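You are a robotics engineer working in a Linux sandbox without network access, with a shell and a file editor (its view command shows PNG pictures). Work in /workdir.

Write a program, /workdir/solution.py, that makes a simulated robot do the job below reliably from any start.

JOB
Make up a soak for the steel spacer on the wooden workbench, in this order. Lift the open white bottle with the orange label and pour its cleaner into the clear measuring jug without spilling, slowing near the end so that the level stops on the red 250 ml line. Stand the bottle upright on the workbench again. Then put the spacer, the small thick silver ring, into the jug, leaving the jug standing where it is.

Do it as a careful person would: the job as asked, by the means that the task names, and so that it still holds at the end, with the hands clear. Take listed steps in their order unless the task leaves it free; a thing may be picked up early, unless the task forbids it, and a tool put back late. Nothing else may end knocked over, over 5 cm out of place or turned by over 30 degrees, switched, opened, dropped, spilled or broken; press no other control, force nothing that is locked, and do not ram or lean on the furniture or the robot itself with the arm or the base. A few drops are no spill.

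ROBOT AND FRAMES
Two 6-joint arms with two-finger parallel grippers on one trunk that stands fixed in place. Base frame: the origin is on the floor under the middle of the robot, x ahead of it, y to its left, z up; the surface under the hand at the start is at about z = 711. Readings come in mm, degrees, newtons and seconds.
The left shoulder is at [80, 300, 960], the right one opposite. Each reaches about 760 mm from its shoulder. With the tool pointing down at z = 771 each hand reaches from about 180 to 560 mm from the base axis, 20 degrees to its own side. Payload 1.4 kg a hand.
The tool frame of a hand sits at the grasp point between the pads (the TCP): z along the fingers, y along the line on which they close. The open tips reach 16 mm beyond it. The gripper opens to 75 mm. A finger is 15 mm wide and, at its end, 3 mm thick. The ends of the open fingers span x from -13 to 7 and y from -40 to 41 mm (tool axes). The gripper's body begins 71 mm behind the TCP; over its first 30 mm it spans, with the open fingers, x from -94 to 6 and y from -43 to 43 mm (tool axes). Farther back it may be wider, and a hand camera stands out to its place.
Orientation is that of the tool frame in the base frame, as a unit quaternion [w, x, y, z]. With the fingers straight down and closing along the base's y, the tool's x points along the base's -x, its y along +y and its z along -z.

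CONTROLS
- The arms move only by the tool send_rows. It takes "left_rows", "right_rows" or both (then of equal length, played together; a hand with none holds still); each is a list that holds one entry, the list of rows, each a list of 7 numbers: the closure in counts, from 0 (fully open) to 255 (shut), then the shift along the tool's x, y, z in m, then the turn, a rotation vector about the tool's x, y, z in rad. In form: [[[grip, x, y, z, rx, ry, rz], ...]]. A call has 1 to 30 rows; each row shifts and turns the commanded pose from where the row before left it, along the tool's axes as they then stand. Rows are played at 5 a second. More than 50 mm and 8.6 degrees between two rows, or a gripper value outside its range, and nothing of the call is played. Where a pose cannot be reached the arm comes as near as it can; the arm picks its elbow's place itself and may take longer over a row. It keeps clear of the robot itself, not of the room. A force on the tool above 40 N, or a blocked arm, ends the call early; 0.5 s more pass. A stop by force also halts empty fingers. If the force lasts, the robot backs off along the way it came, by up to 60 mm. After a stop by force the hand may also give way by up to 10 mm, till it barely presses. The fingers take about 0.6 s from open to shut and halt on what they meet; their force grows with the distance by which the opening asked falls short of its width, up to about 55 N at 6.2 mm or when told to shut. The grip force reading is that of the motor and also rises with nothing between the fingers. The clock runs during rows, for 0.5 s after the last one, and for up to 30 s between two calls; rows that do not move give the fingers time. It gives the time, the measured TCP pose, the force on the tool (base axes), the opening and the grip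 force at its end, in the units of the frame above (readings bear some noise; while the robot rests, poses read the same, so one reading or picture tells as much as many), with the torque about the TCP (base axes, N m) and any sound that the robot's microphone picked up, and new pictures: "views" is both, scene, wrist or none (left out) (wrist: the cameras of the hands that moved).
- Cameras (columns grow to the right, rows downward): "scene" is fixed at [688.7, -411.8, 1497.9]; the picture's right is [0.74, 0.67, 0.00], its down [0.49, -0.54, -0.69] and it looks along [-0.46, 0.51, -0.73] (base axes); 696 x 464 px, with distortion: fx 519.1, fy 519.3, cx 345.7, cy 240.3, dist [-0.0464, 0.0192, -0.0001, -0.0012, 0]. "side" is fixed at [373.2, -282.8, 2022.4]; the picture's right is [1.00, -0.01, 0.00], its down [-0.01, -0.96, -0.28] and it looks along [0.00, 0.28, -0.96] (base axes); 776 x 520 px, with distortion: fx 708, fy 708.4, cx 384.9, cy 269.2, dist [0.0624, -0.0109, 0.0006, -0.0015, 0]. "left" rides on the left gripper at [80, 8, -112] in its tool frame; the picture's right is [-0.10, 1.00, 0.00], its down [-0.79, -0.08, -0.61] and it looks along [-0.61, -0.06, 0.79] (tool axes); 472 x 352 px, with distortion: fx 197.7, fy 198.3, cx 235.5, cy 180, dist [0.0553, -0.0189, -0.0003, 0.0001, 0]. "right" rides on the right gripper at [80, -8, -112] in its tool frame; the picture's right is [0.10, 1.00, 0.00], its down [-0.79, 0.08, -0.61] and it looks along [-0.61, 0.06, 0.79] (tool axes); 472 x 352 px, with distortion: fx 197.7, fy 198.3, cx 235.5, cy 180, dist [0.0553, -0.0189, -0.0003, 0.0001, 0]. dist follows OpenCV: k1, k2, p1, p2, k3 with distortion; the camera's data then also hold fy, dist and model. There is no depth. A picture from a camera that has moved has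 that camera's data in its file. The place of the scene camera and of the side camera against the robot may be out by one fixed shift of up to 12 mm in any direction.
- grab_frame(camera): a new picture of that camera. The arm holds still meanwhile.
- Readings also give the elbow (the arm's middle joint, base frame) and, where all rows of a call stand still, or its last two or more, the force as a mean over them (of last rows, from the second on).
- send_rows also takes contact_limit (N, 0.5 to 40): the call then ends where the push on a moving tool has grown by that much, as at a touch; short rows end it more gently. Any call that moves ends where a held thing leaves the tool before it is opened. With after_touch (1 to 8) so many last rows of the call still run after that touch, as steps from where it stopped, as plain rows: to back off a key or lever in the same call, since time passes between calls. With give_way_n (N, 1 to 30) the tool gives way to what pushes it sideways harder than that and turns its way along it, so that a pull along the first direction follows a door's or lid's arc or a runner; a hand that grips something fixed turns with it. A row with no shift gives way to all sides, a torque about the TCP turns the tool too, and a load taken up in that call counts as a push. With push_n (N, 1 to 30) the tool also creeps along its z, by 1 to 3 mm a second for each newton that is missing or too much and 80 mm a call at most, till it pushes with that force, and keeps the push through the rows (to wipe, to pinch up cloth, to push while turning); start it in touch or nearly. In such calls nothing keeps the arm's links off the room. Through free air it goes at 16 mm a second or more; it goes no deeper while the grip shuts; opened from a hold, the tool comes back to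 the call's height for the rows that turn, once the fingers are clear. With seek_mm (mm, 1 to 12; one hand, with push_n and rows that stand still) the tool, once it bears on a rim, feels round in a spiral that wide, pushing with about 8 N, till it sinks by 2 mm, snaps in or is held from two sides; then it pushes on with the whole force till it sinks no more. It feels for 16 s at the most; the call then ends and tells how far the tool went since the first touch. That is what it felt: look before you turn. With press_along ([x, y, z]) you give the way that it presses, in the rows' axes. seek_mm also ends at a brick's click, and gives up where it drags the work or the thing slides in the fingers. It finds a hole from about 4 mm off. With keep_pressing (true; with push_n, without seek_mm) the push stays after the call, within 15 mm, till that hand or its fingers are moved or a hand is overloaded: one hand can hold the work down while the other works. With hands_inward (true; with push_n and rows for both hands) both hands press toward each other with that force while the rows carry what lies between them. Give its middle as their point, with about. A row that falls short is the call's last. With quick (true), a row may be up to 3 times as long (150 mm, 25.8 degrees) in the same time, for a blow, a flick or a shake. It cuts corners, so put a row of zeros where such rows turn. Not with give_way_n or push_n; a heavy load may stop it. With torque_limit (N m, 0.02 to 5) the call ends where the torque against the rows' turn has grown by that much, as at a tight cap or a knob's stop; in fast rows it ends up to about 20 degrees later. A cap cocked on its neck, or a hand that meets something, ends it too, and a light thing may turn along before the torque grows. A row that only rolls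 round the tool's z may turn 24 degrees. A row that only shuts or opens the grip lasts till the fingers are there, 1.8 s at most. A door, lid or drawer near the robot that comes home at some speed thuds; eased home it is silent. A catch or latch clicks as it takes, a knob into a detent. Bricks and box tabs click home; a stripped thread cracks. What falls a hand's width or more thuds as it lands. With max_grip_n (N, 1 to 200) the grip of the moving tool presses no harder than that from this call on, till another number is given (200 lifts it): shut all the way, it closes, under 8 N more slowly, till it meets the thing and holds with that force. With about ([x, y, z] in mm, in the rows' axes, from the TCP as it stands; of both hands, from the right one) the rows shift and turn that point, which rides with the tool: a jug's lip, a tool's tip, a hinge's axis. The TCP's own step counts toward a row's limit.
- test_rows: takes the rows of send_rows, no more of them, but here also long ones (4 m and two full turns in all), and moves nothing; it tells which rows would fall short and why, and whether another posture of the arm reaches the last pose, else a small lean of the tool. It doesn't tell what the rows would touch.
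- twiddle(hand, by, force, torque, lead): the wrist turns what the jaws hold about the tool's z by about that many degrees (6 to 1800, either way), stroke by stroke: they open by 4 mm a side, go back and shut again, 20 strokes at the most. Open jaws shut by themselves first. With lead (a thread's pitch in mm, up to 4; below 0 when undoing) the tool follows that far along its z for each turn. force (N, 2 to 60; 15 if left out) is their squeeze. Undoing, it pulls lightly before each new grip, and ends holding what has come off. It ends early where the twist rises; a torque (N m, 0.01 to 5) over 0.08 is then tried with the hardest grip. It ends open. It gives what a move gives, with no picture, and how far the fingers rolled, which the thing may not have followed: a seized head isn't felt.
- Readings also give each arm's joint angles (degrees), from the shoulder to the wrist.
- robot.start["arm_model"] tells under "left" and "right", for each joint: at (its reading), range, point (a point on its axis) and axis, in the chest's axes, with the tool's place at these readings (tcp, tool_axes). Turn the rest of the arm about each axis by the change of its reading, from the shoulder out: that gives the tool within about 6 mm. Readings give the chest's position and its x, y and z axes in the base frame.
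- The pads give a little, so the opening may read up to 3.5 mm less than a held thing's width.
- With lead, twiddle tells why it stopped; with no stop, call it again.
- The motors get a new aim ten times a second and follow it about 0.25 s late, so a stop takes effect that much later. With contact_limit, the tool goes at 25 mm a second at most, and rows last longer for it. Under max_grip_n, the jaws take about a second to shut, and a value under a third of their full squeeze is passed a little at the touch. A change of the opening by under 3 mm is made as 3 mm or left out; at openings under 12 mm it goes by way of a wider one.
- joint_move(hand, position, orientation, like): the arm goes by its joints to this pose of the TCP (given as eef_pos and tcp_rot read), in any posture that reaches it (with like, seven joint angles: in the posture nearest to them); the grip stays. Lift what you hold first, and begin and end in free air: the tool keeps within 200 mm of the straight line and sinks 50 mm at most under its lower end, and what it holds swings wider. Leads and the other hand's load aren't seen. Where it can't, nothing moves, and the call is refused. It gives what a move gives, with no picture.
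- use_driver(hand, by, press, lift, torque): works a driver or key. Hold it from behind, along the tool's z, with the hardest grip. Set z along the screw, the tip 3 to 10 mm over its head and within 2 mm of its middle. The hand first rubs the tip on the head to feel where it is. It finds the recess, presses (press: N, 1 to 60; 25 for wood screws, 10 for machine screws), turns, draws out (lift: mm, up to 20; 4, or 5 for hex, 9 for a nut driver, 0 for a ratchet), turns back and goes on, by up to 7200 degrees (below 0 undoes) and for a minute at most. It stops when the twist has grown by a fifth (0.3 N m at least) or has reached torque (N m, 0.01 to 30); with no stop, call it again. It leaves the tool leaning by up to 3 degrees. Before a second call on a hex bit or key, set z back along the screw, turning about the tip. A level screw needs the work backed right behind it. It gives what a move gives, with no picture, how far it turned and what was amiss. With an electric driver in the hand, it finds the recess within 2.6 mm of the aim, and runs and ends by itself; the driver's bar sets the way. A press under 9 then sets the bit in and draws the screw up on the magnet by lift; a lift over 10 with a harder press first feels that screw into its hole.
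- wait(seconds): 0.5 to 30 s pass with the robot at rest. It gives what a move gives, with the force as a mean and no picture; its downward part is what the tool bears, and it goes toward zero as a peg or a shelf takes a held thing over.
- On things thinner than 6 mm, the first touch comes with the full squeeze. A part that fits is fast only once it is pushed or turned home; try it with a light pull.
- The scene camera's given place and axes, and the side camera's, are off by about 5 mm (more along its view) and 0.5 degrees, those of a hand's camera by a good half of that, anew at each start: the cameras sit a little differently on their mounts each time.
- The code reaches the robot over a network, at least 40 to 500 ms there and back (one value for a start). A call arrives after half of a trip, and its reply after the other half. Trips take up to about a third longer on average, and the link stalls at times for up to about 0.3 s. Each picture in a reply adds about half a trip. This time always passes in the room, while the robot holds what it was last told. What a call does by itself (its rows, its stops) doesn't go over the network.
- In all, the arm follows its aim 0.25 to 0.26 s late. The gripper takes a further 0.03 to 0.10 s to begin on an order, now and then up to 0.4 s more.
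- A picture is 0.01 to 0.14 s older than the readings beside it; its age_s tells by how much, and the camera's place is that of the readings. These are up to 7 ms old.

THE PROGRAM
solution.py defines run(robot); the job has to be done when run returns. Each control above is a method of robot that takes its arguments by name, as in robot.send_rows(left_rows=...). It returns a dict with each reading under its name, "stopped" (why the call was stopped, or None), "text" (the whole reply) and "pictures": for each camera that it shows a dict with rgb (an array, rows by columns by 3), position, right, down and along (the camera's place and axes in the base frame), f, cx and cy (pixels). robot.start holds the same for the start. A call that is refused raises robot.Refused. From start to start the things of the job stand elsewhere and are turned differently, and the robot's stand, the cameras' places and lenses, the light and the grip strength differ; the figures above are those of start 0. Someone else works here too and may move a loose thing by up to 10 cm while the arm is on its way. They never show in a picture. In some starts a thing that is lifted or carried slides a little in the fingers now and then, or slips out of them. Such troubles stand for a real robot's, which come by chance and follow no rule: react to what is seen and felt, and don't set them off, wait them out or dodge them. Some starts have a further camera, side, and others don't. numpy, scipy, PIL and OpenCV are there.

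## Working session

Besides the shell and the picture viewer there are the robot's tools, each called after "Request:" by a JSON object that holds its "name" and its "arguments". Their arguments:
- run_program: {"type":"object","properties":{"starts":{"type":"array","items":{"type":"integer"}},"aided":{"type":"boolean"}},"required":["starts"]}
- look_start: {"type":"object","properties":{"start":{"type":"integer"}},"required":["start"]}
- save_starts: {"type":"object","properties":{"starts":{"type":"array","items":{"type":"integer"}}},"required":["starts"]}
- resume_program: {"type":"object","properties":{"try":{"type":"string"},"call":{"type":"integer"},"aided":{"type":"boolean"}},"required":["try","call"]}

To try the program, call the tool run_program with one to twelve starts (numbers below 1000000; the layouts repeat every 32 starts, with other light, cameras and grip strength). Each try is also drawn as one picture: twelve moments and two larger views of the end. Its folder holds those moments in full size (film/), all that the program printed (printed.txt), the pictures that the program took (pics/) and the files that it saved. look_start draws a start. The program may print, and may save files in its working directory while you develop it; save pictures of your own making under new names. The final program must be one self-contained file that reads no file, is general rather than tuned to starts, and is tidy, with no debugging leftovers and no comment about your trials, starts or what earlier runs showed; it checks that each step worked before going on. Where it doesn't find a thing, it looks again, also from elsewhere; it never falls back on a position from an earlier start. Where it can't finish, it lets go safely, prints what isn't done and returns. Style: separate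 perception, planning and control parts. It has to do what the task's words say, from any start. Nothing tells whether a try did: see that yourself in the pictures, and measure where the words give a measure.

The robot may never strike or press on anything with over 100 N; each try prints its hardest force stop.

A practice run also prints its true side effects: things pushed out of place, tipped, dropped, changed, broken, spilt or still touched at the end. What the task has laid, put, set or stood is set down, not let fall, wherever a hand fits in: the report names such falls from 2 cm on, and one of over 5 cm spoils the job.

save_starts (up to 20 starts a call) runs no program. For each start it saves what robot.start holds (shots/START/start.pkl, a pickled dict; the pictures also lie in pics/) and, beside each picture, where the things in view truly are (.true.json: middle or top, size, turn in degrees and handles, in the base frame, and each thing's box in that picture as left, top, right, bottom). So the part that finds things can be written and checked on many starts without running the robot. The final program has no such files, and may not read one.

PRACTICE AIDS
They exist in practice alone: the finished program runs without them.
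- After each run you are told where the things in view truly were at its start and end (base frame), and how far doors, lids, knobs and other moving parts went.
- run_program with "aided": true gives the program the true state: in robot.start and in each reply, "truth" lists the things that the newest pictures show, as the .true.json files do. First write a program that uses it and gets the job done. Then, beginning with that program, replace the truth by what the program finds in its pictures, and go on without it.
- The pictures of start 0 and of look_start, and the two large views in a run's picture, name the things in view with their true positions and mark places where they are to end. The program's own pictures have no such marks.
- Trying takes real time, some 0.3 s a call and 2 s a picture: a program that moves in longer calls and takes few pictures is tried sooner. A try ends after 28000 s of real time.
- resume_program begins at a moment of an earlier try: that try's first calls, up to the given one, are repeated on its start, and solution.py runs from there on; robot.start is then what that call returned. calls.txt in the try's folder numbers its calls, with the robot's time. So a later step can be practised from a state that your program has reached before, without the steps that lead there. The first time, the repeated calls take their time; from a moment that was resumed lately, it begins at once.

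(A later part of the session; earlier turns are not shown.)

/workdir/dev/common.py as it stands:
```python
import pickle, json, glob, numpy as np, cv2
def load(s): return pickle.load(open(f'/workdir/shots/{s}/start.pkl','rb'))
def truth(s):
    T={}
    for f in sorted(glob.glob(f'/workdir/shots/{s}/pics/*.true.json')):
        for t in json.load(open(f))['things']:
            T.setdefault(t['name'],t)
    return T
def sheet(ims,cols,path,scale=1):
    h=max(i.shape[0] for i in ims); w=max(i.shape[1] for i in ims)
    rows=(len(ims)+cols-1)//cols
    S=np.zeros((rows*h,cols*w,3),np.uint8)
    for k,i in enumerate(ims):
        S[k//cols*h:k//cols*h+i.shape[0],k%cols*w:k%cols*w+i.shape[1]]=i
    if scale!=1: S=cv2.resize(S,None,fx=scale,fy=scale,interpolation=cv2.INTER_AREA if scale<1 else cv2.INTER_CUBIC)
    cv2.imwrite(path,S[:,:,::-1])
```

View /workdir/v/jug_zoom.png

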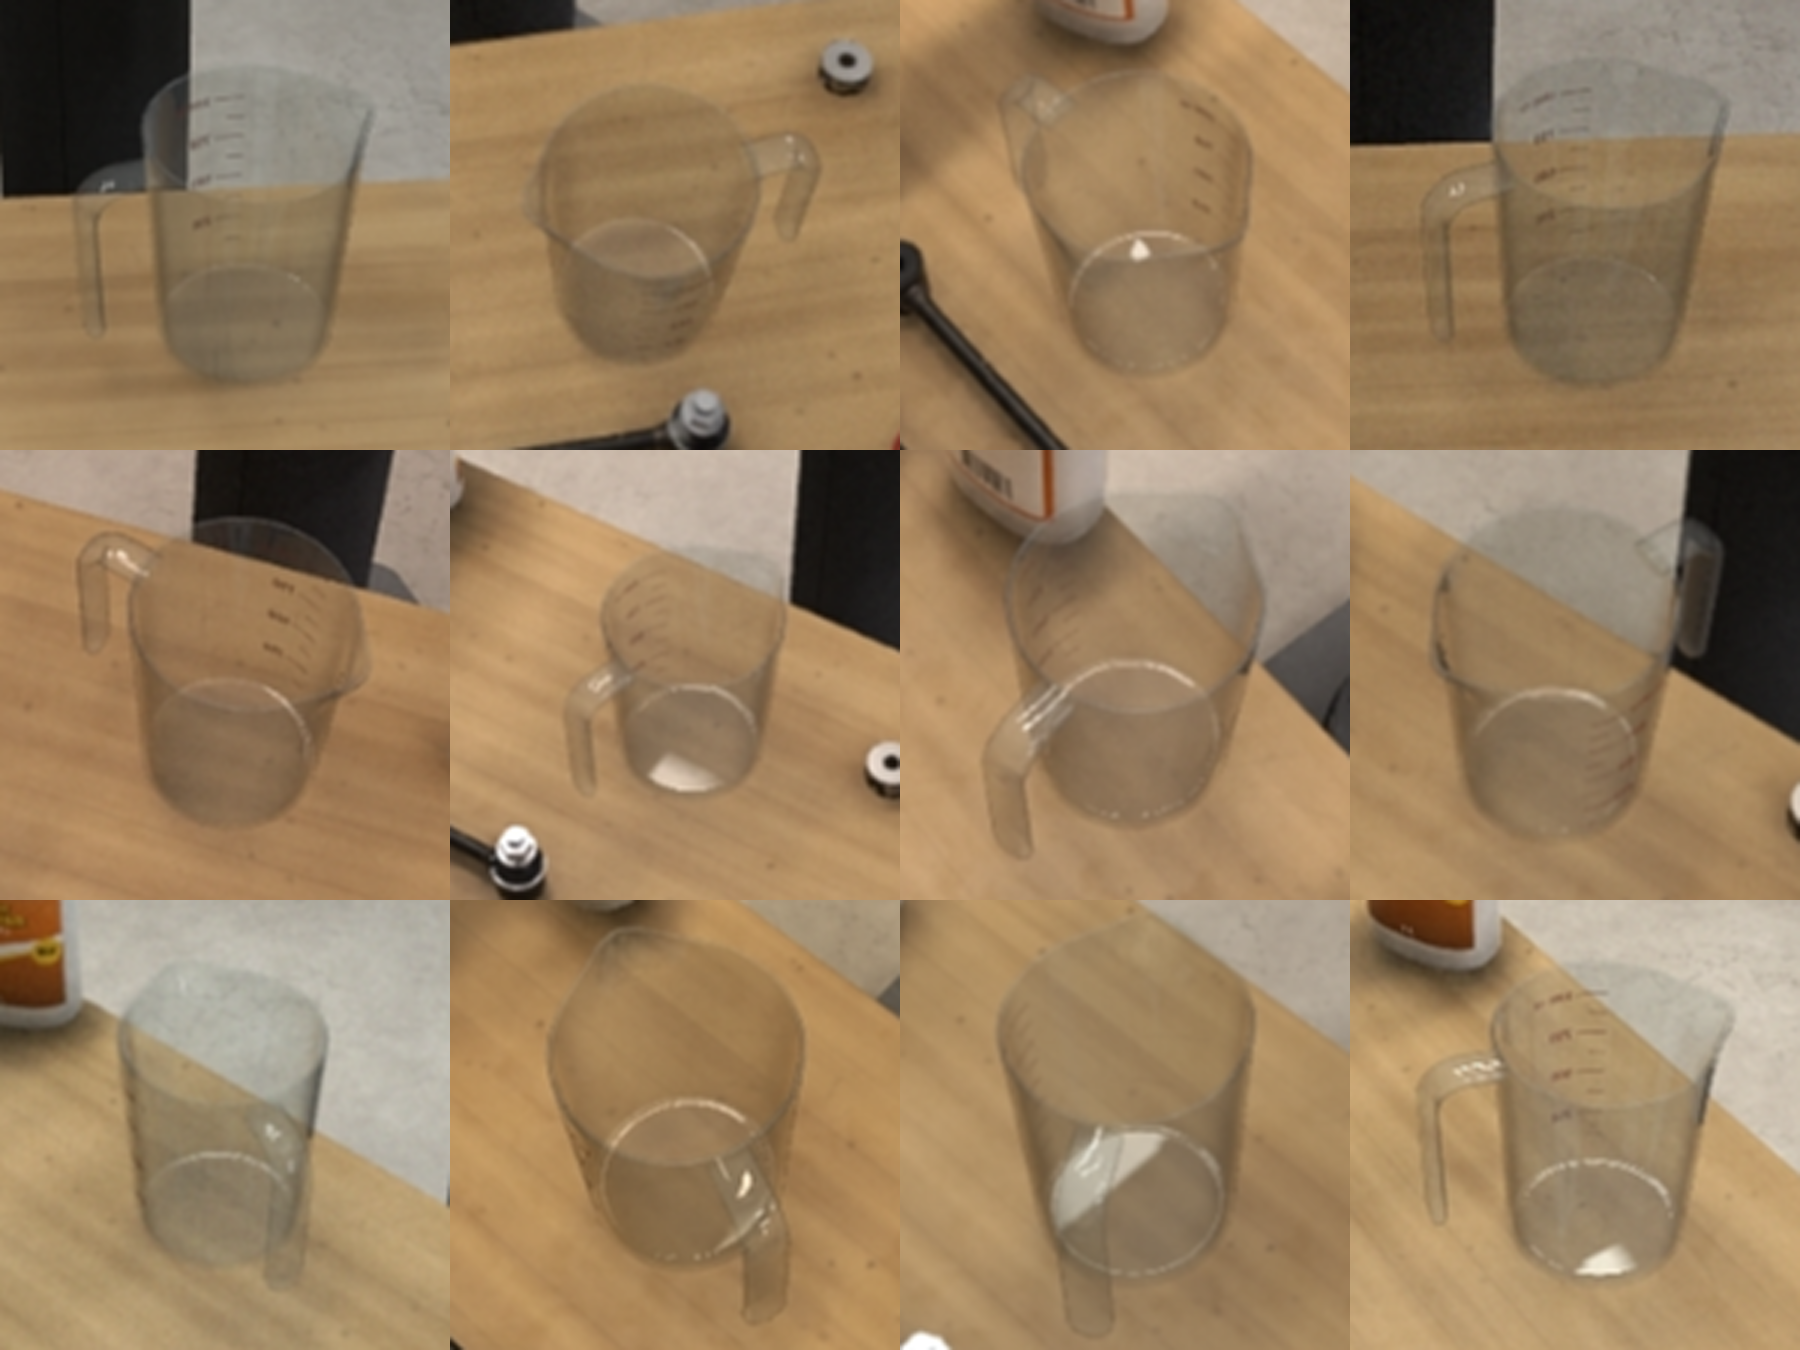

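View /workdir/v/bot_zoom.png

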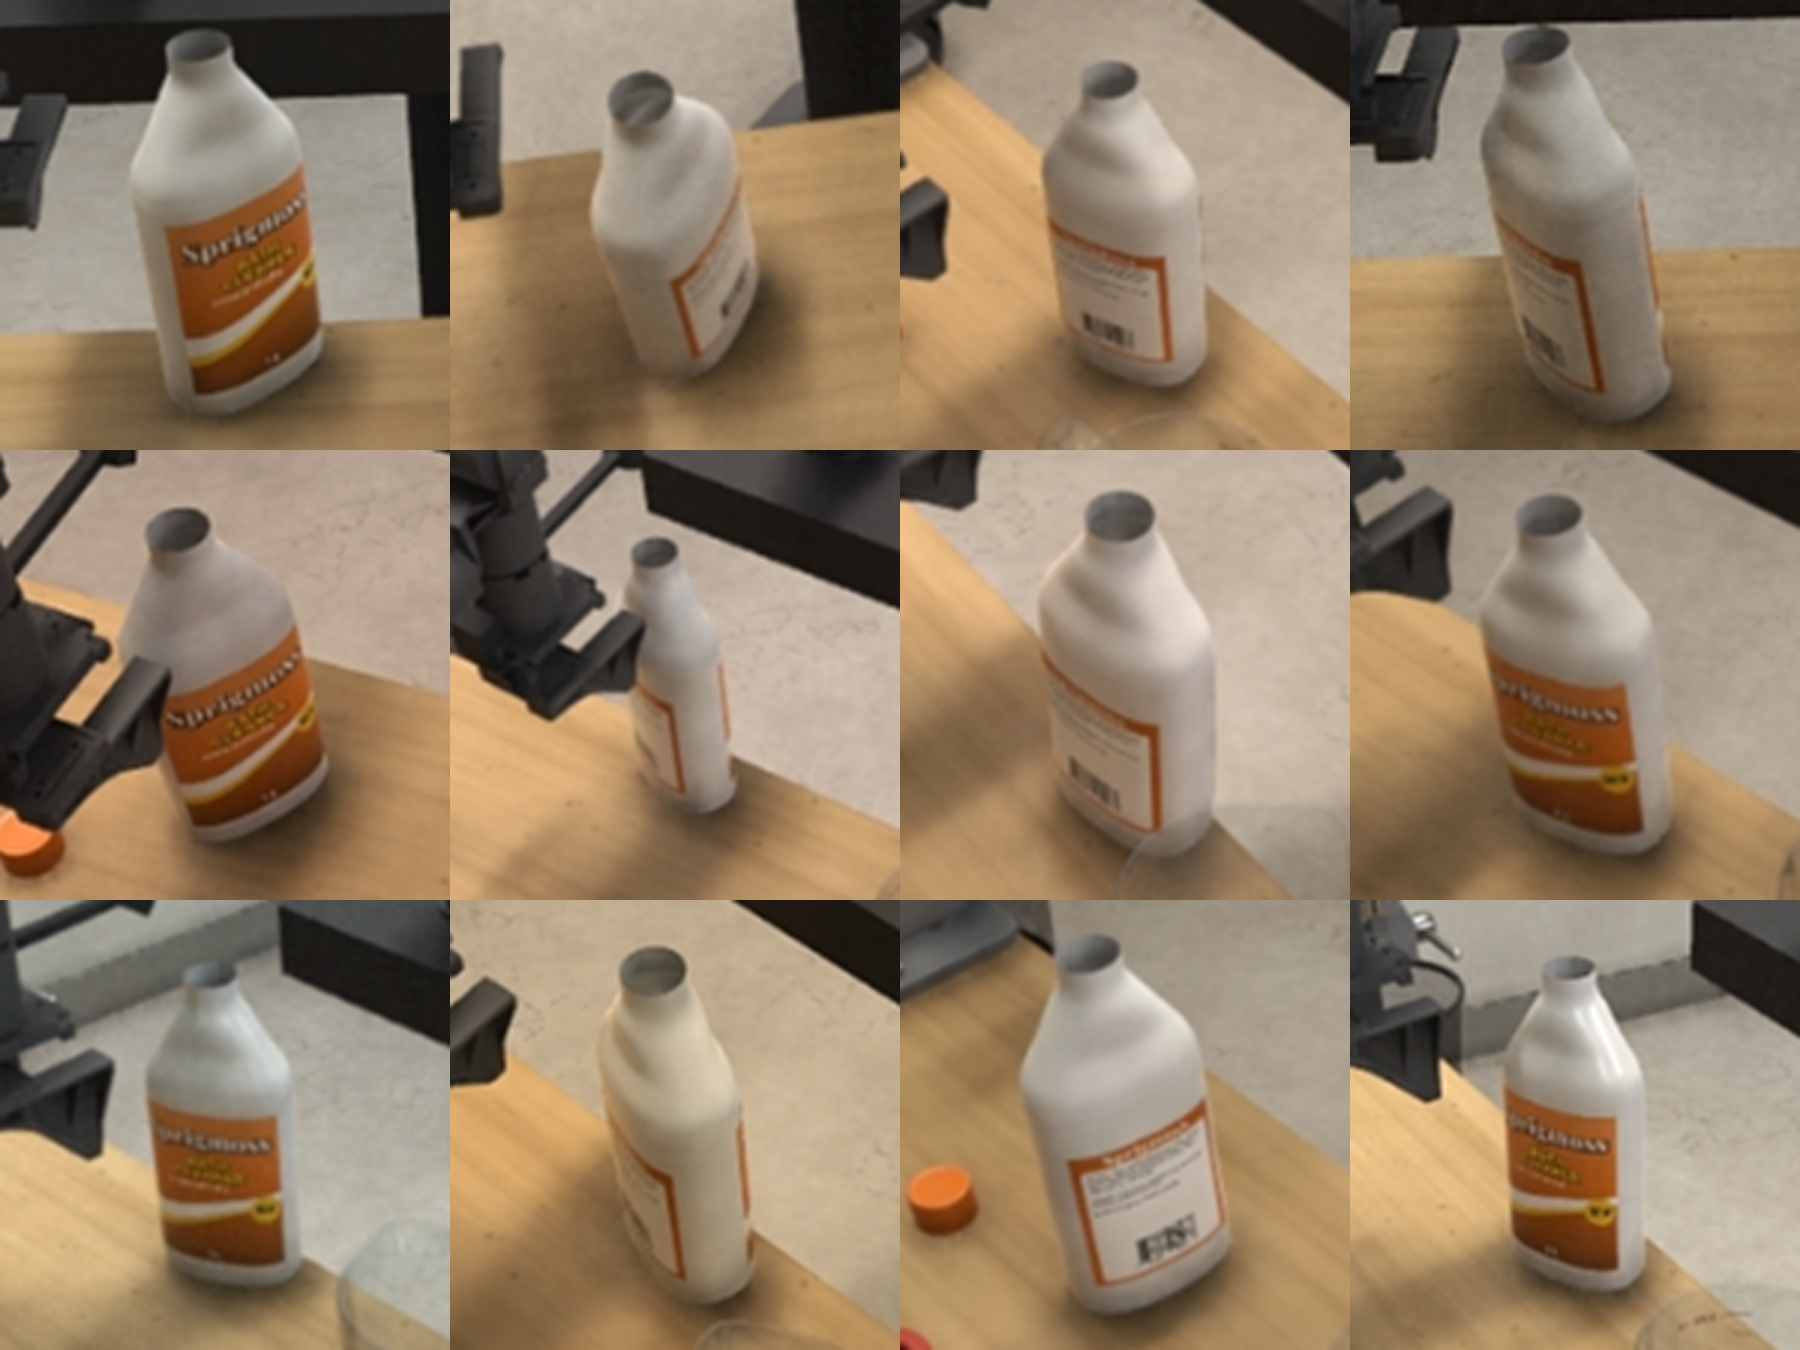

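```bash
cd /workdir; cat > dev/kin.py <<'E'
import numpy as np
from scipy.spatial.transform import Rotation as Rot
def pose(reply, h):
    w,x,y,z = reply[h+'_tcp_rot']
    T=np.eye(4); T[:3,:3]=Rot.from_quat([x,y,z,w]).as_matrix(); T[:3,3]=reply[h+'_eef_pos']; return T
def mk(p,R):
    T=np.eye(4); T[:3,:3]=R; T[:3,3]=p; return T
def rz(d): return Rot.from_euler('z',d,degrees=True).as_matrix()
def ry(d): return Rot.from_euler('y',d,degrees=True).as_matrix()
def rx(d): return Rot.from_euler('x',d,degrees=True).as_matrix()
DOWN=np.diag([-1.,1,-1])
def toolR(az,pitch,roll=0):
    "tool z heads along az, pitch below level (90 = down)"
    return rz(az)@ry(pitch-90)@DOWN@rz(roll)
def rows_between(A,B,grip,mm=30,deg=6):
    rv=Rot.from_matrix(A[:3,:3].T@B[:3,:3]).as_rotvec()
    n=int(max(1,np.ceil(np.linalg.norm(B[:3,3]-A[:3,3])/mm),np.ceil(np.degrees(np.linalg.norm(rv))/deg)))
    rows=[];R=A[:3,:3]
    for i in range(n):
        rows.append([grip]+list(R.T@(B[:3,3]-A[:3,3])/n/1000)+list(rv/n))
        R=R@Rot.from_rotvec(rv/n).as_matrix()
    return [[float(v) for v in r] for r in rows]
def diff(A,B):
    return (B[:3,3]-A[:3,3]).round(1), np.degrees(Rot.from_matrix(B[:3,:3]@A[:3,:3].T).as_rotvec()).round(2)
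class Arm:
    def __init__(s,robot,h):
        s.r=robot;s.h=h;s.last=robot.start;s.cmd=pose(robot.start,h);s.grip=0
    @property
    def T(s): return pose(s.last,s.h)
    def send(s,rows,**kw):
        for i in range(0,len(rows),30):
            s.last=s.r.send_rows(**{s.h+'_rows':[rows[i:i+30]]},**kw)
            if s.last['stopped']: print('STOP',s.last['stopped']);break
        return s.last
    def go(s,B,mm=30,deg=6,**kw):
        r=s.send(rows_between(s.cmd,B,s.grip,mm,deg),**kw); s.cmd=B.copy(); s.show(); return r
    def show(s,tag=''):
        l=s.last;h=s.h
        print(tag,h,'t',l['clock'],'pos',l[h+'_eef_pos'],'err',*diff(s.cmd,s.T),'q',l[h+'_joint angles'],'F',l[h+'_contact_force'],'Tq',l[h+'_torque'],'w',l[h+'_grip_width'],l[h+'_grasp_force'])
E
cat > dev/e1.py <<'E'
import time,os,sys
def run(robot):
    print(os.getcwd(),sys.version,[a for a in dir(robot) if a[0]!='_'])
    print(robot.start['truth'])
    L=Arm(robot,'left');R=Arm(robot,'right')
    for i in range(3):
        L.send([[0,0,0,0,0,0,0]]); L.show('zero')
    print(L.last['text'])
    R.go(mk([400,-330,1010],toolR(0,75)))
    L.go(mk([400,300,985],toolR(0,90)))
    for i in range(3):
        L.send([[0,0,0,0,0,0,0]]); L.show('zero')
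    for i in range(6):
        L.go(mk([400,300,985-i*2],toolR(0,90)))
    for i in range(6):
        L.go(mk([400,300,975],toolR(0,90,i*0.5)))
    for i in range(6):
        L.go(mk([400,300,975],toolR(0,90,2.5)@rx(i*0.5)))
    print(robot.test_rows(left_rows=[[[0,0,0,0.5,0,0,0]]]))
    L.go(mk([420,60,1000],toolR(-60,30)))
    R.go(mk([420,-120,1050],toolR(30,60)),views='both')
    print(R.last['text'])
    for c in ['left','right','scene','side']:
        t=time.time();r=robot.grab_frame(camera=c);print(c,r.keys(),r.get('clock'),time.time()-t)
    print(r['text'])
    R.go(mk([420,-80,960],toolR(0,90)),views='both')
    robot.grab_frame(camera='left')
    R.grip=130
    R.go(mk([420,-80,960],toolR(0,90,60)),views='both')
    robot.grab_frame(camera='left')
    R.go(mk([420,-80,960],toolR(0,90,-60)),views='both')
    robot.grab_frame(camera='left')
E
cat dev/kin.py dev/e1.py > solution.py
```

```text
(no output)
```

Request:
{"name": "run_program", "arguments": {"starts": [9], "aided": true}}

```text
start 9: the program ran to its end; ended at 45 s after 39 calls; force stops 0; side effects: none; picture: runs/003_start9/film.png
truly, at the start (base frame, mm): bath cleaner bottle middle [337.0, -278.0, 835.0], turned -116.0 degrees; measuring jug middle [460.0, 33.0, 783.0], turned -21.0 degrees; wooden workbench top [660.0, -137.0, 711.0], turned -90.0 degrees; thick steel spacer middle [403.0, 172.0, 720.0], turned 21.0 degrees; lid middle [500.0, -430.0, 723.0], turned -90.0 degrees; red bar bush middle [610.0, -310.0, 733.0], turned -90.0 degrees; red bar bush middle [620.0, -400.0, 733.0], turned -90.0 degrees; red test probe middle [600.0, 453.0, 722.0], turned 90.0 degrees; two-core probe lead middle [668.0, 293.0, 714.0]; short end link nut middle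 [665.0, -160.0, 759.0], turned 90.0 degrees; long end link middle [600.0, -106.0, 742.0], turned -90.0 degrees; short end link middle [665.0, -84.0, 742.0], turned 90.0 degrees; long end link nut middle [600.0, -5.0, 759.0], turned -90.0 degrees; test supply power key middle [755.0, 374.0, 738.0], slid to -0.0 (shut 0.0, open 2.0); grease tub lid middle [730.0, -480.0, 760.0], turned -90.0 degrees; grease tub middle [730.0, -480.0, 736.0], turned -90.0 degrees
truly, at the end (base frame, mm): bath cleaner bottle middle [337.0, -278.0, 835.0], turned -116.0 degrees; measuring jug middle [460.0, 33.0, 783.0], turned -21.0 degrees; wooden workbench top [660.0, -137.0, 711.0], turned -90.0 degrees; thick steel spacer middle [403.0, 172.0, 720.0], turned 21.0 degrees; long end link nut middle [600.0, -5.0, 759.0], turned -90.0 degrees; long end link middle [600.0, -106.0, 742.0], turned -90.0 degrees; short end link nut middle [665.0, -160.0, 759.0], turned 90.0 degrees; short end link middle [665.0, -84.0, 742.0], turned 90.0 degrees; red bar bush middle [610.0, -310.0, 733.0], turned -90.0 degrees; lid middle [500.0, -430.0, 723.0], turned -90.0 degrees; parts scale tare button middle [764.0, 65.0, 730.0], slid to -0.0 (shut 0.0, open 2.0); red bar bush middle [620.0, -400.0, 733.0], turned -90.0 degrees; parts bath run key middle [789.0, -228.0, 741.0], slid to -0.0 (shut 0.0, open 2.0); two-core probe lead middle [668.0, 293.0, 714.0]; parts bath lid middle [870.0, -180.0, 871.0], turned -90.0 degrees
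truly, parts that move: test supply power key slides from 0 (shut) to 2 (open) mm: -0 at the start, -0 to -0 on the way, -0 at the end; parts scale tare button slides from 0 (shut) to 2 (open) mm: -0 at the start, -0 to -0 on the way, -0 at the end; parts bath run key slides from 0 (shut) to 2 (open) mm: -0 at the start, -0 to -0 on the way, -0 at the end
'test supply power key', 'centre': [755.0, 374.0, 738.0], 'handles': [[754.0, 374.0, 738.0]], 'moves': 'slides', 'axis': [1.0, 0.0, 0.0], 'now': -0.0, 'shut_open': [0.0, 2.0]}, {'name': 'grease tub lid', 'centre': [730.0, -480.0, 760.0], 'size': [92.0, 91.0, 9.0], 'yaw': -90.0, 'tilt': 0, 'foot_top_z': [755.0, 764.0]}, {'name': 'short end link', 'centre': [665.0, -84.0, 742.0], 'size': [186.0, 34.0, 62.0], 'yaw': 90.0, 'tilt': 0, 'foot_top_z': [711.0, 773.0]}], 'pictures': {}}
 left t 29.6 pos [421.5, 63.2, 998.5] err [ 1.5  3.2 -1.5] [0.13 0.6  0.64] q [23.7, 0.7, 0.0, 116.8, 8.5, 59.6, -19.7] F [-2.0, 0.4, -0.6] Tq [0.0, 0.01, 0.1] w 75.0 0.0
 right t 31.9 pos [418.4, -124.6, 1049.5] err [-1.6 -4.6 -0.5] [-0.01  0.4  -0.35] q [25.6, 11.8, 0.0, 77.8, 60.9, 87.9, -3.4] F [-4.3, -3.1, -4.9] Tq [0.04, 0.03, 0.02] w 75.0 0.0
clock: 31.9
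left_eef_pos: [421.2, 63.0, 998.6]
left_tcp_rot: [0.43, 0.43, 0.754, -0.25]
left_contact_force: [1.0, 0.2, 0.0]
left_torque: [0.04, 0.05, 0.06]
left_grip_width: 75.0
left_grasp_force: 0.0
left_joint angles: [23.7, 0.7, 0.0, 116.8, 8.5, 59.5, -19.8]
left_elbow: [81.2, 291.0, 1223.9]
right_eef_pos: [418.4, -124.6, 1049.5]
right_tcp_rot: [0.247, -0.247, 0.935, 0.067]
right_contact_force: [-4.3, -3.1, -4.9]
right_torque: [0.04, 0.03, 0.02]
right_grip_width: 75.0
right_grasp_force: 0.0
right_joint angles: [25.6, 11.8, 0.0, 77.8, 60.9, 87.9, -3.4]
right_elbow: [126.8, -268.1, 1218.0]
right joints allow a turn about the tool's z of: [120.0, -120.0]
chest position: [0.0, -0.2, 960.1]
chest axes: [[1.0, 0.0, 0.0], [0.0, 1.0, 0.0], [0.0, 0.0, 1.0]]
left dict_keys(['stopped', 'text', 'taken', 'truth', 'pictures']) None 0.6911613941192627
right dict_keys(['stopped', 'text', 'taken', 'truth', 'pictures']) None 0.5108330249786377
scene dict_keys(['stopped', 'text', 'taken', 'truth', 'pictures']) None 0.7472138404846191
side dict_keys(['stopped', 'text', 'taken', 'truth', 'pictures']) None 0.8842449188232422
taken
 right t 35.9 pos [439.9, -75.2, 967.0] err [19.9  4.8  7. ] [ 3.21 -7.22  1.26] q [28.2, 43.6, 0.0, 46.6, 82.0, 90.4, 26.9] F [-10.2, -6.1, -6.1] Tq [0.3, -0.61, 0.07] w 75.0 0.1
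 right t 39.2 pos [418.4, -81.0, 958.9] err [-1.6 -1.  -1.1] [-0.   -0.92  2.  ] q [25.6, 34.0, 0.0, 65.1, 80.1, 90.4, 83.6] F [7.8, 4.1, 1.5] Tq [-0.03, 0.03, 0.05] w 37.0 0.0
 right t 44.5 pos [440.7, -69.8, 958.8] err [20.7 10.2 -1.2] [ 3.6  -6.    0.94] q [33.9, 45.4, 0.0, 45.4, 82.2, 90.3, -27.1] F [2.1, 1.3, -2.5] Tq [0.39, -0.57, -0.07] w 37.0 0.1
```

```bash
cd /workdir; ls runs/003_start9 runs/003_start9/*/; cut -c1-260 runs/003_start9/printed.txt | grep -v '^left_\|^right_\|^chest' | head -60; cat runs/003_start9/calls.txt | cut -c1-200| tail -20
```

```text
runs/003_start9:
calls.txt
film
film.png
pics
printed.txt
solution.py

runs/003_start9/film/:
00_0s.png
01_6s.png
02_12s.png
03_17s.png
04_23s.png
05_30s.png
06_32s.png
07_33s.png
08_36s.png
09_39s.png
10_45s.png
11_45s.png

runs/003_start9/pics/:
000_left.json
000_left.png
000_right.json
000_right.png
000_scene.json
000_scene.png
000_side.json
000_side.png
034_right.json
034_right.png
034_scene.json
034_scene.png
035_left.json
035_left.png
036_right.json
036_right.png
037_scene.json
037_scene.png
038_side.json
038_side.png
039_right.json
039_right.png
039_scene.json
039_scene.png
040_left.json
040_left.png
041_right.json
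041_right.png
041_scene.json
041_scene.png
042_left.json
042_left.png
043_right.json
043_right.png
043_scene.json
043_scene.png
044_left.json
044_left.png
/workdir/runs/003_start9 3.13.15 (main, Aug  5 2026, 12:25:43) [GCC 15.3.0] ['Refused', 'start']
[{'name': 'bath cleaner bottle', 'centre': [337.0, -278.0, 835.0], 'size': [100.0, 62.0, 248.0], 'yaw': -116.0, 'tilt': 0, 'foot_top_z': [711.0, 959.0]}, {'name': 'measuring jug', 'centre': [460.0, 33.0, 783.0], 'size': [173.0, 120.0, 145.0], 'yaw': -21.0, 'ti
zero left t 0.9 pos [397.8, 303.0, 887.3] err [0.  0.3 0. ] [-0.   -0.    0.11] q [-0.3, 26.6, 0.0, 92.9, 60.3, 90.3, -0.3] F [0.0, -1.3, 0.2] Tq [-0.03, -0.02, -0.01] w 75.0 0.0
zero left t 1.8 pos [397.8, 303.0, 887.3] err [0.  0.3 0. ] [-0.   -0.    0.11] q [-0.3, 26.6, 0.0, 92.9, 60.3, 90.3, -0.3] F [0.9, 0.3, -0.4] Tq [0.0, 0.01, 0.02] w 75.0 0.0
zero left t 2.8 pos [397.8, 303.0, 887.3] err [0.  0.3 0. ] [-0.   -0.    0.11] q [-0.3, 26.6, 0.0, 92.9, 60.3, 90.3, -0.3] F [0.2, 0.1, -0.2] Tq [-0.01, 0.01, -0.01] w 75.0 0.1
clock: 2.8
left joints allow a turn about the tool's z of: [120.0, -120.0]
 right t 4.5 pos [399.7, -328.7, 1005.7] err [-0.3  1.3 -4.3] [-0.21  0.86 -0.14] q [-4.7, 12.0, 0.0, 84.7, 69.3, 89.1, -4.5] F [-1.8, 1.9, -3.7] Tq [-0.04, -0.07, -0.07] w 75.0 0.0
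 left t 6.0 pos [399.0, 301.8, 980.1] err [-1.   1.8 -4.9] [ 0.23  0.23 -0.11] q [-0.1, 25.3, 0.0, 73.6, 81.3, 90.2, -0.3] F [0.8, 1.0, 0.0] Tq [-0.02, -0.02, -0.03] w 75.0 0.1
zero left t 7.0 pos [399.1, 301.9, 980.1] err [-0.9  1.9 -4.9] [ 0.23  0.23 -0.11] q [-0.1, 25.3, 0.0, 73.6, 81.3, 90.3, -0.3] F [-0.1, 0.1, -0.5] Tq [0.02, -0.07, -0.07] w 75.0 0.0
zero left t 7.9 pos [399.2, 301.8, 980.1] err [-0.8  1.8 -4.9] [ 0.23  0.23 -0.11] q [-0.1, 25.3, 0.0, 73.6, 81.3, 90.2, -0.3] F [0.4, 0.5, -0.8] Tq [0.01, -0.02, 0.0] w 75.0 0.2
zero left t 8.8 pos [399.2, 301.8, 980.1] err [-0.8  1.8 -4.9] [ 0.23  0.23 -0.11] q [-0.1, 25.3, 0.0, 73.6, 81.3, 90.2, -0.3] F [-0.1, 0.2, -0.9] Tq [0.03, -0.01, -0.06] w 75.0 0.1
 left t 9.8 pos [399.2, 301.8, 980.2] err [-0.8  1.8 -4.8] [ 0.23  0.23 -0.11] q [-0.1, 25.3, 0.0, 73.6, 81.3, 90.2, -0.3] F [0.0, 0.2, -1.0] Tq [0.02, -0.04, -0.05] w 75.0 0.0
 left t 10.7 pos [399.5, 301.6, 980.1] err [-0.5  1.6 -2.9] [ 0.23  0.11 -0.23] q [-0.1, 25.3, 0.0, 73.6, 81.3, 90.2, -0.3] F [1.2, 1.0, 0.6] Tq [0.02, 0.0, -0.05] w 75.0 0.0
 left t 11.7 pos [399.7, 301.3, 980.1] err [-0.3  1.3 -0.9] [ 0.23  0.   -0.23] q [-0.1, 25.3, 0.0, 73.6, 81.2, 90.2, -0.2] F [2.3, -0.1, 0.4] Tq [-0.01, 0.05, -0.05] w 75.0 0.0
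 left t 12.6 pos [400.2, 301.6, 979.7] err [0.2 1.6 0.7] [ 0.23 -0.11 -0.11] q [-0.1, 25.2, 0.0, 73.7, 81.0, 90.2, -0.3] F [4.3, 0.0, 2.1] Tq [0.0, 0.05, -0.03] w 75.0 0.0
 left t 13.6 pos [400.4, 301.3, 977.8] err [0.4 1.3 0.8] [ 0.23 -0.11 -0.23] q [0.0, 25.3, 0.0, 74.0, 80.6, 90.2, -0.2] F [2.6, 0.7, 1.5] Tq [-0.01, 0.02, -0.04] w 75.0 0.1
 left t 14.5 pos [399.4, 301.2, 974.6] err [-0.6  1.2 -0.4] [ 0.23  0.23 -0.23] q [0.0, 25.2, 0.0, 74.9, 80.1, 90.2, -0.2] F [3.7, 0.5, 1.4] Tq [0.0, 0.07, -0.05] w 75.0 0.1
 left t 15.4 pos [399.4, 301.2, 974.6] err [-0.6  1.2 -0.4] [ 0.23  0.34 -0.23] q [0.0, 25.2, 0.0, 74.9, 80.1, 90.2, -0.2] F [3.3, -0.2, 2.2] Tq [0.0, 0.07, -0.03] w 75.0 0.0
 left t 16.4 pos [399.4, 301.3, 974.5] err [-0.6  1.3 -0.5] [0.   0.34 0.39] q [-0.2, 25.3, 0.0, 74.9, 80.1, 90.0, -0.3] F [1.6, 0.0, 0.7] Tq [0.03, 0.02, 0.02] w 75.0 0.1
 left t 17.3 pos [399.7, 300.6, 974.4] err [-0.3  0.6 -0.6] [0.   0.23 0.66] q [0.0, 25.2, 0.0, 74.9, 80.0, 90.0, -0.4] F [6.2, 0.4, 3.0] Tq [0.05, 0.07, 0.09] w 75.0 0.1
 left t 18.3 pos [400.3, 300.7, 974.2] err [ 0.3  0.7 -0.8] [ 0.11 -0.    0.7 ] q [0.0, 25.3, 0.0, 74.9, 79.9, 90.1, -0.8] F [1.9, -0.4, 0.8] Tq [0.0, 0.06, 0.04] w 75.0 0.1
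 left t 19.2 pos [400.3, 300.2, 974.2] err [ 0.3  0.2 -0.8] [ 0.11 -0.    0.62] q [0.2, 25.3, 0.0, 74.9, 79.8, 90.1, -1.2] F [1.6, 0.9, 0.1] Tq [-0.01, 0.01, 0.05] w 75.0 0.1
 left t 20.1 pos [400.3, 300.8, 974.2] err [ 0.3  0.8 -0.8] [0.12 0.11 0.55] q [0.1, 25.3, 0.0, 74.9, 79.9, 90.1, -1.8] F [0.4, 0.5, 0.3] Tq [0.03, -0.04, 0.03] w 75.0 0.0
 left t 21.1 pos [400.3, 300.8, 974.2] err [ 0.3  0.8 -0.8] [0.12 0.11 0.55] q [0.1, 25.3, 0.0, 74.9, 79.9, 90.1, -1.8] F [0.8, 0.0, 0.0] Tq [-0.03, 0.02, 0.05] w 75.0 0.0
 left t 22.0 pos [400.4, 301.0, 973.8] err [ 0.4  1.  -1.2] [ 0.27 -0.01  0.55] q [0.0, 25.2, 0.0, 75.1, 79.7, 89.8, -1.9] F [0.7, 0.1, -0.1] Tq [0.02, -0.03, 0.05] w 75.0 0.1
 left t 23.0 pos [399.6, 300.2, 973.7] err [-0.4  0.2 -1.3] [0.43 0.2  0.32] q [-0.1, 25.3, 0.0, 75.1, 79.9, 89.4, -2.3] F [-0.5, -0.3, 0.0] Tq [0.06, -0.01, 0.01] w 75.0 0.1
 left t 23.9 pos [400.1, 298.9, 973.8] err [ 0.1 -1.1 -1.2] [ 0.12 -0.04 -0.02] q [-0.1, 25.2, 0.0, 75.1, 79.8, 88.6, -2.7] F [3.6, -0.1, 0.8] Tq [-0.01, 0.06, -0.06] w 75.0 0.0
 left t 24.9 pos [400.1, 299.4, 973.7] err [ 0.1 -0.6 -1.3] [0.4  0.06 0.09] q [-0.3, 25.2, 0.0, 75.1, 79.8, 88.4, -2.8] F [-2.0, -1.3, -0.9] Tq [0.0, -0.02, 0.07] w 75.0 0.0
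 left t 25.8 pos [400.0, 299.4, 973.6] err [ 0.  -0.6 -1.4] [0.44 0.05 0.21] q [-0.5, 25.3, 0.0, 75.1, 79.8, 88.0, -2.8] F [-1.3, -0.2, -1.0] Tq [0.01, -0.03, 0.03] w 75.0 0.0
{'stopped': None, 'text': 'every row is in reach', 'every row is in reach': '', 'truth': [{'name': 'bath cleaner bottle', 'centre': [337.0, -278.0, 835.0], 'size': [100.0, 62.0, 248.0], 'yaw': -116.0, 'tilt': 0, 'foot_top_z': [711.0, 959.0]}, {'name': 'measuri
 left t 29.6 pos [421.5, 63.2, 998.5] err [ 1.5  3.2 -1.5] [0.13 0.6  0.64] q [23.7, 0.7, 0.0, 116.8, 8.5, 59.6, -19.7] F [-2.0, 0.4, -0.6] Tq [0.0, 0.01, 0.1] w 75.0 0.0
 right t 31.9 pos [418.4, -124.6, 1049.5] err [-1.6 -4.6 -0.5] [-0.01  0.4  -0.35] q [25.6, 11.8, 0.0, 77.8, 60.9, 87.9, -3.4] F [-4.3, -3.1, -4.9] Tq [0.04, 0.03, 0.02] w 75.0 0.0
clock: 31.9
right joints allow a turn about the tool's z of: [120.0, -120.0]
left dict_keys(['stopped', 'text', 'taken', 'truth', 'pictures']) None 0.6911613941192627
right dict_keys(['stopped', 'text', 'taken', 'truth', 'pictures']) None 0.5108330249786377
scene dict_keys(['stopped', 'text', 'taken', 'truth', 'pictures']) None 0.7472138404846191
side dict_keys(['stopped', 'text', 'taken', 'truth', 'pictures']) None 0.8842449188232422
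taken
 right t 35.9 pos [439.9, -75.2, 967.0] err [19.9  4.8  7. ] [ 3.21 -7.22  1.26] q [28.2, 43.6, 0.0, 46.6, 82.0, 90.4, 26.9] F [-10.2, -6.1, -6.1] Tq [0.3, -0.61, 0.07] w 75.0 0.1
 right t 39.2 pos [418.4, -81.0, 958.9] err [-1.6 -1.  -1.1] [-0.   -0.92  2.  ] q [25.6, 34.0, 0.0, 65.1, 80.1, 90.4, 83.6] F [7.8, 4.1, 1.5] Tq [-0.03, 0.03, 0.05] w 37.0 0.0
 right t 44.5 pos [440.7, -69.8, 958.8] err [20.7 10.2 -1.2] [ 3.6  -6.    0.94] q [33.9, 45.4, 0.0, 45.4, 82.2, 90.3, -27.1] F [2.1, 1.3, -2.5] Tq [0.39, -0.57, -0.07] w 37.0 0.1
20 20.1 s send_rows
21 21.1 s send_rows
22 22.0 s send_rows
23 23.0 s send_rows
24 23.9 s send_rows
25 24.9 s send_rows
26 25.8 s send_rows
27 26.0 s test_rows
28 29.6 s send_rows
29 31.9 s send_rows
30 32.4 s grab_frame
31 32.7 s grab_frame
32 33.1 s grab_frame
33 33.4 s grab_frame
34 35.9 s send_rows
35 36.3 s grab_frame
36 39.2 s send_rows
37 39.7 s grab_frame
38 44.5 s send_rows
39 45.0 s grab_frame
```

View /workdir/runs/003_start9/film.png

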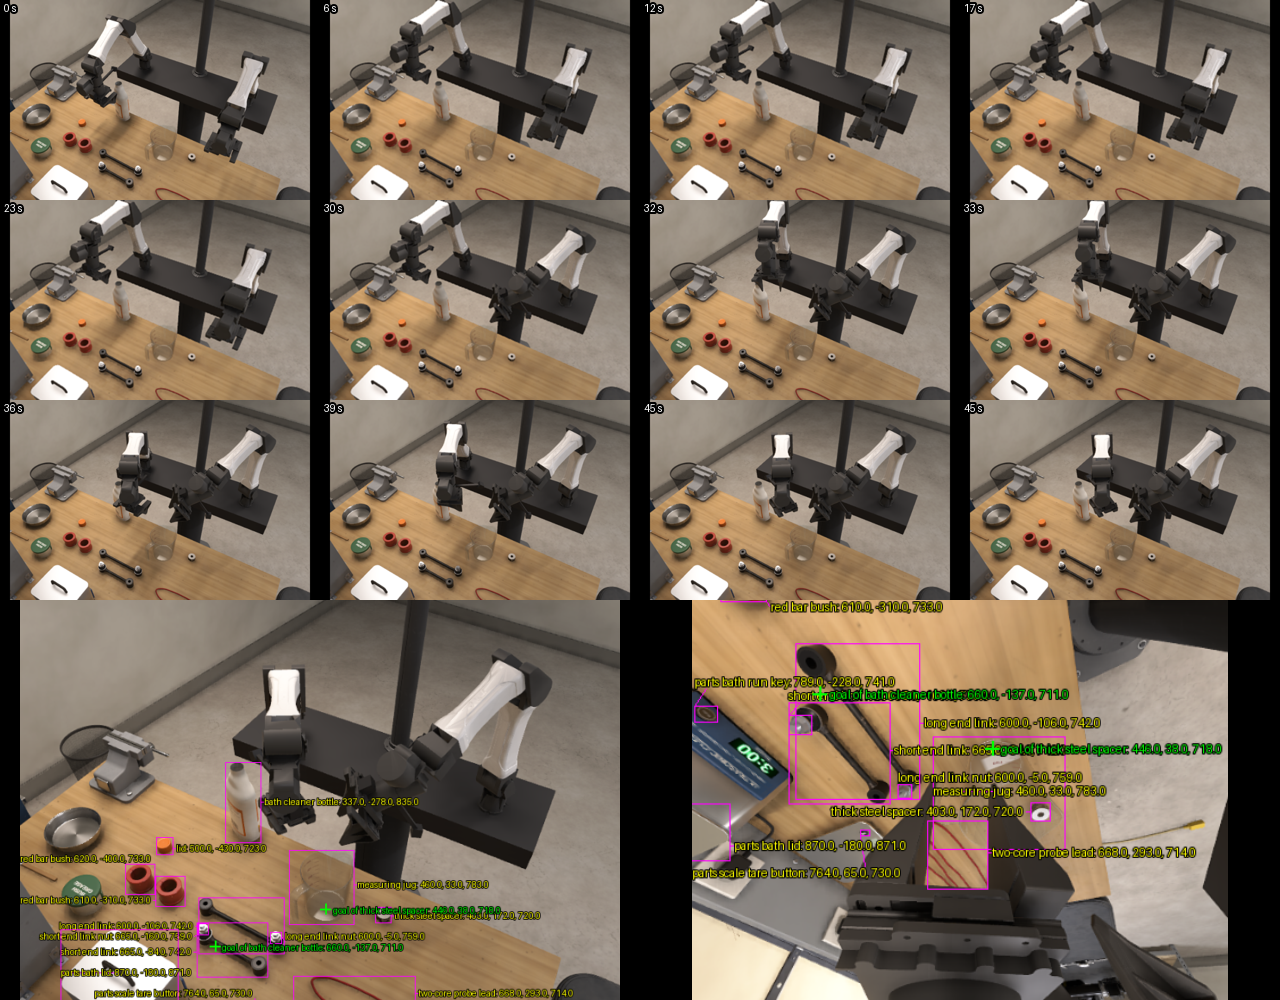

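```bash
cd /workdir/dev; python3 -c "
from common import *
d='../runs/003_start9/pics/'
ims=[cv2.imread(d+n+'.png')[:,:,::-1] for n in ['035_left','036_right','040_left','039_right','042_left','044_left']]
sheet(ims,3,'../v/a.png',1.4)
"
```

```text
(no output)
```

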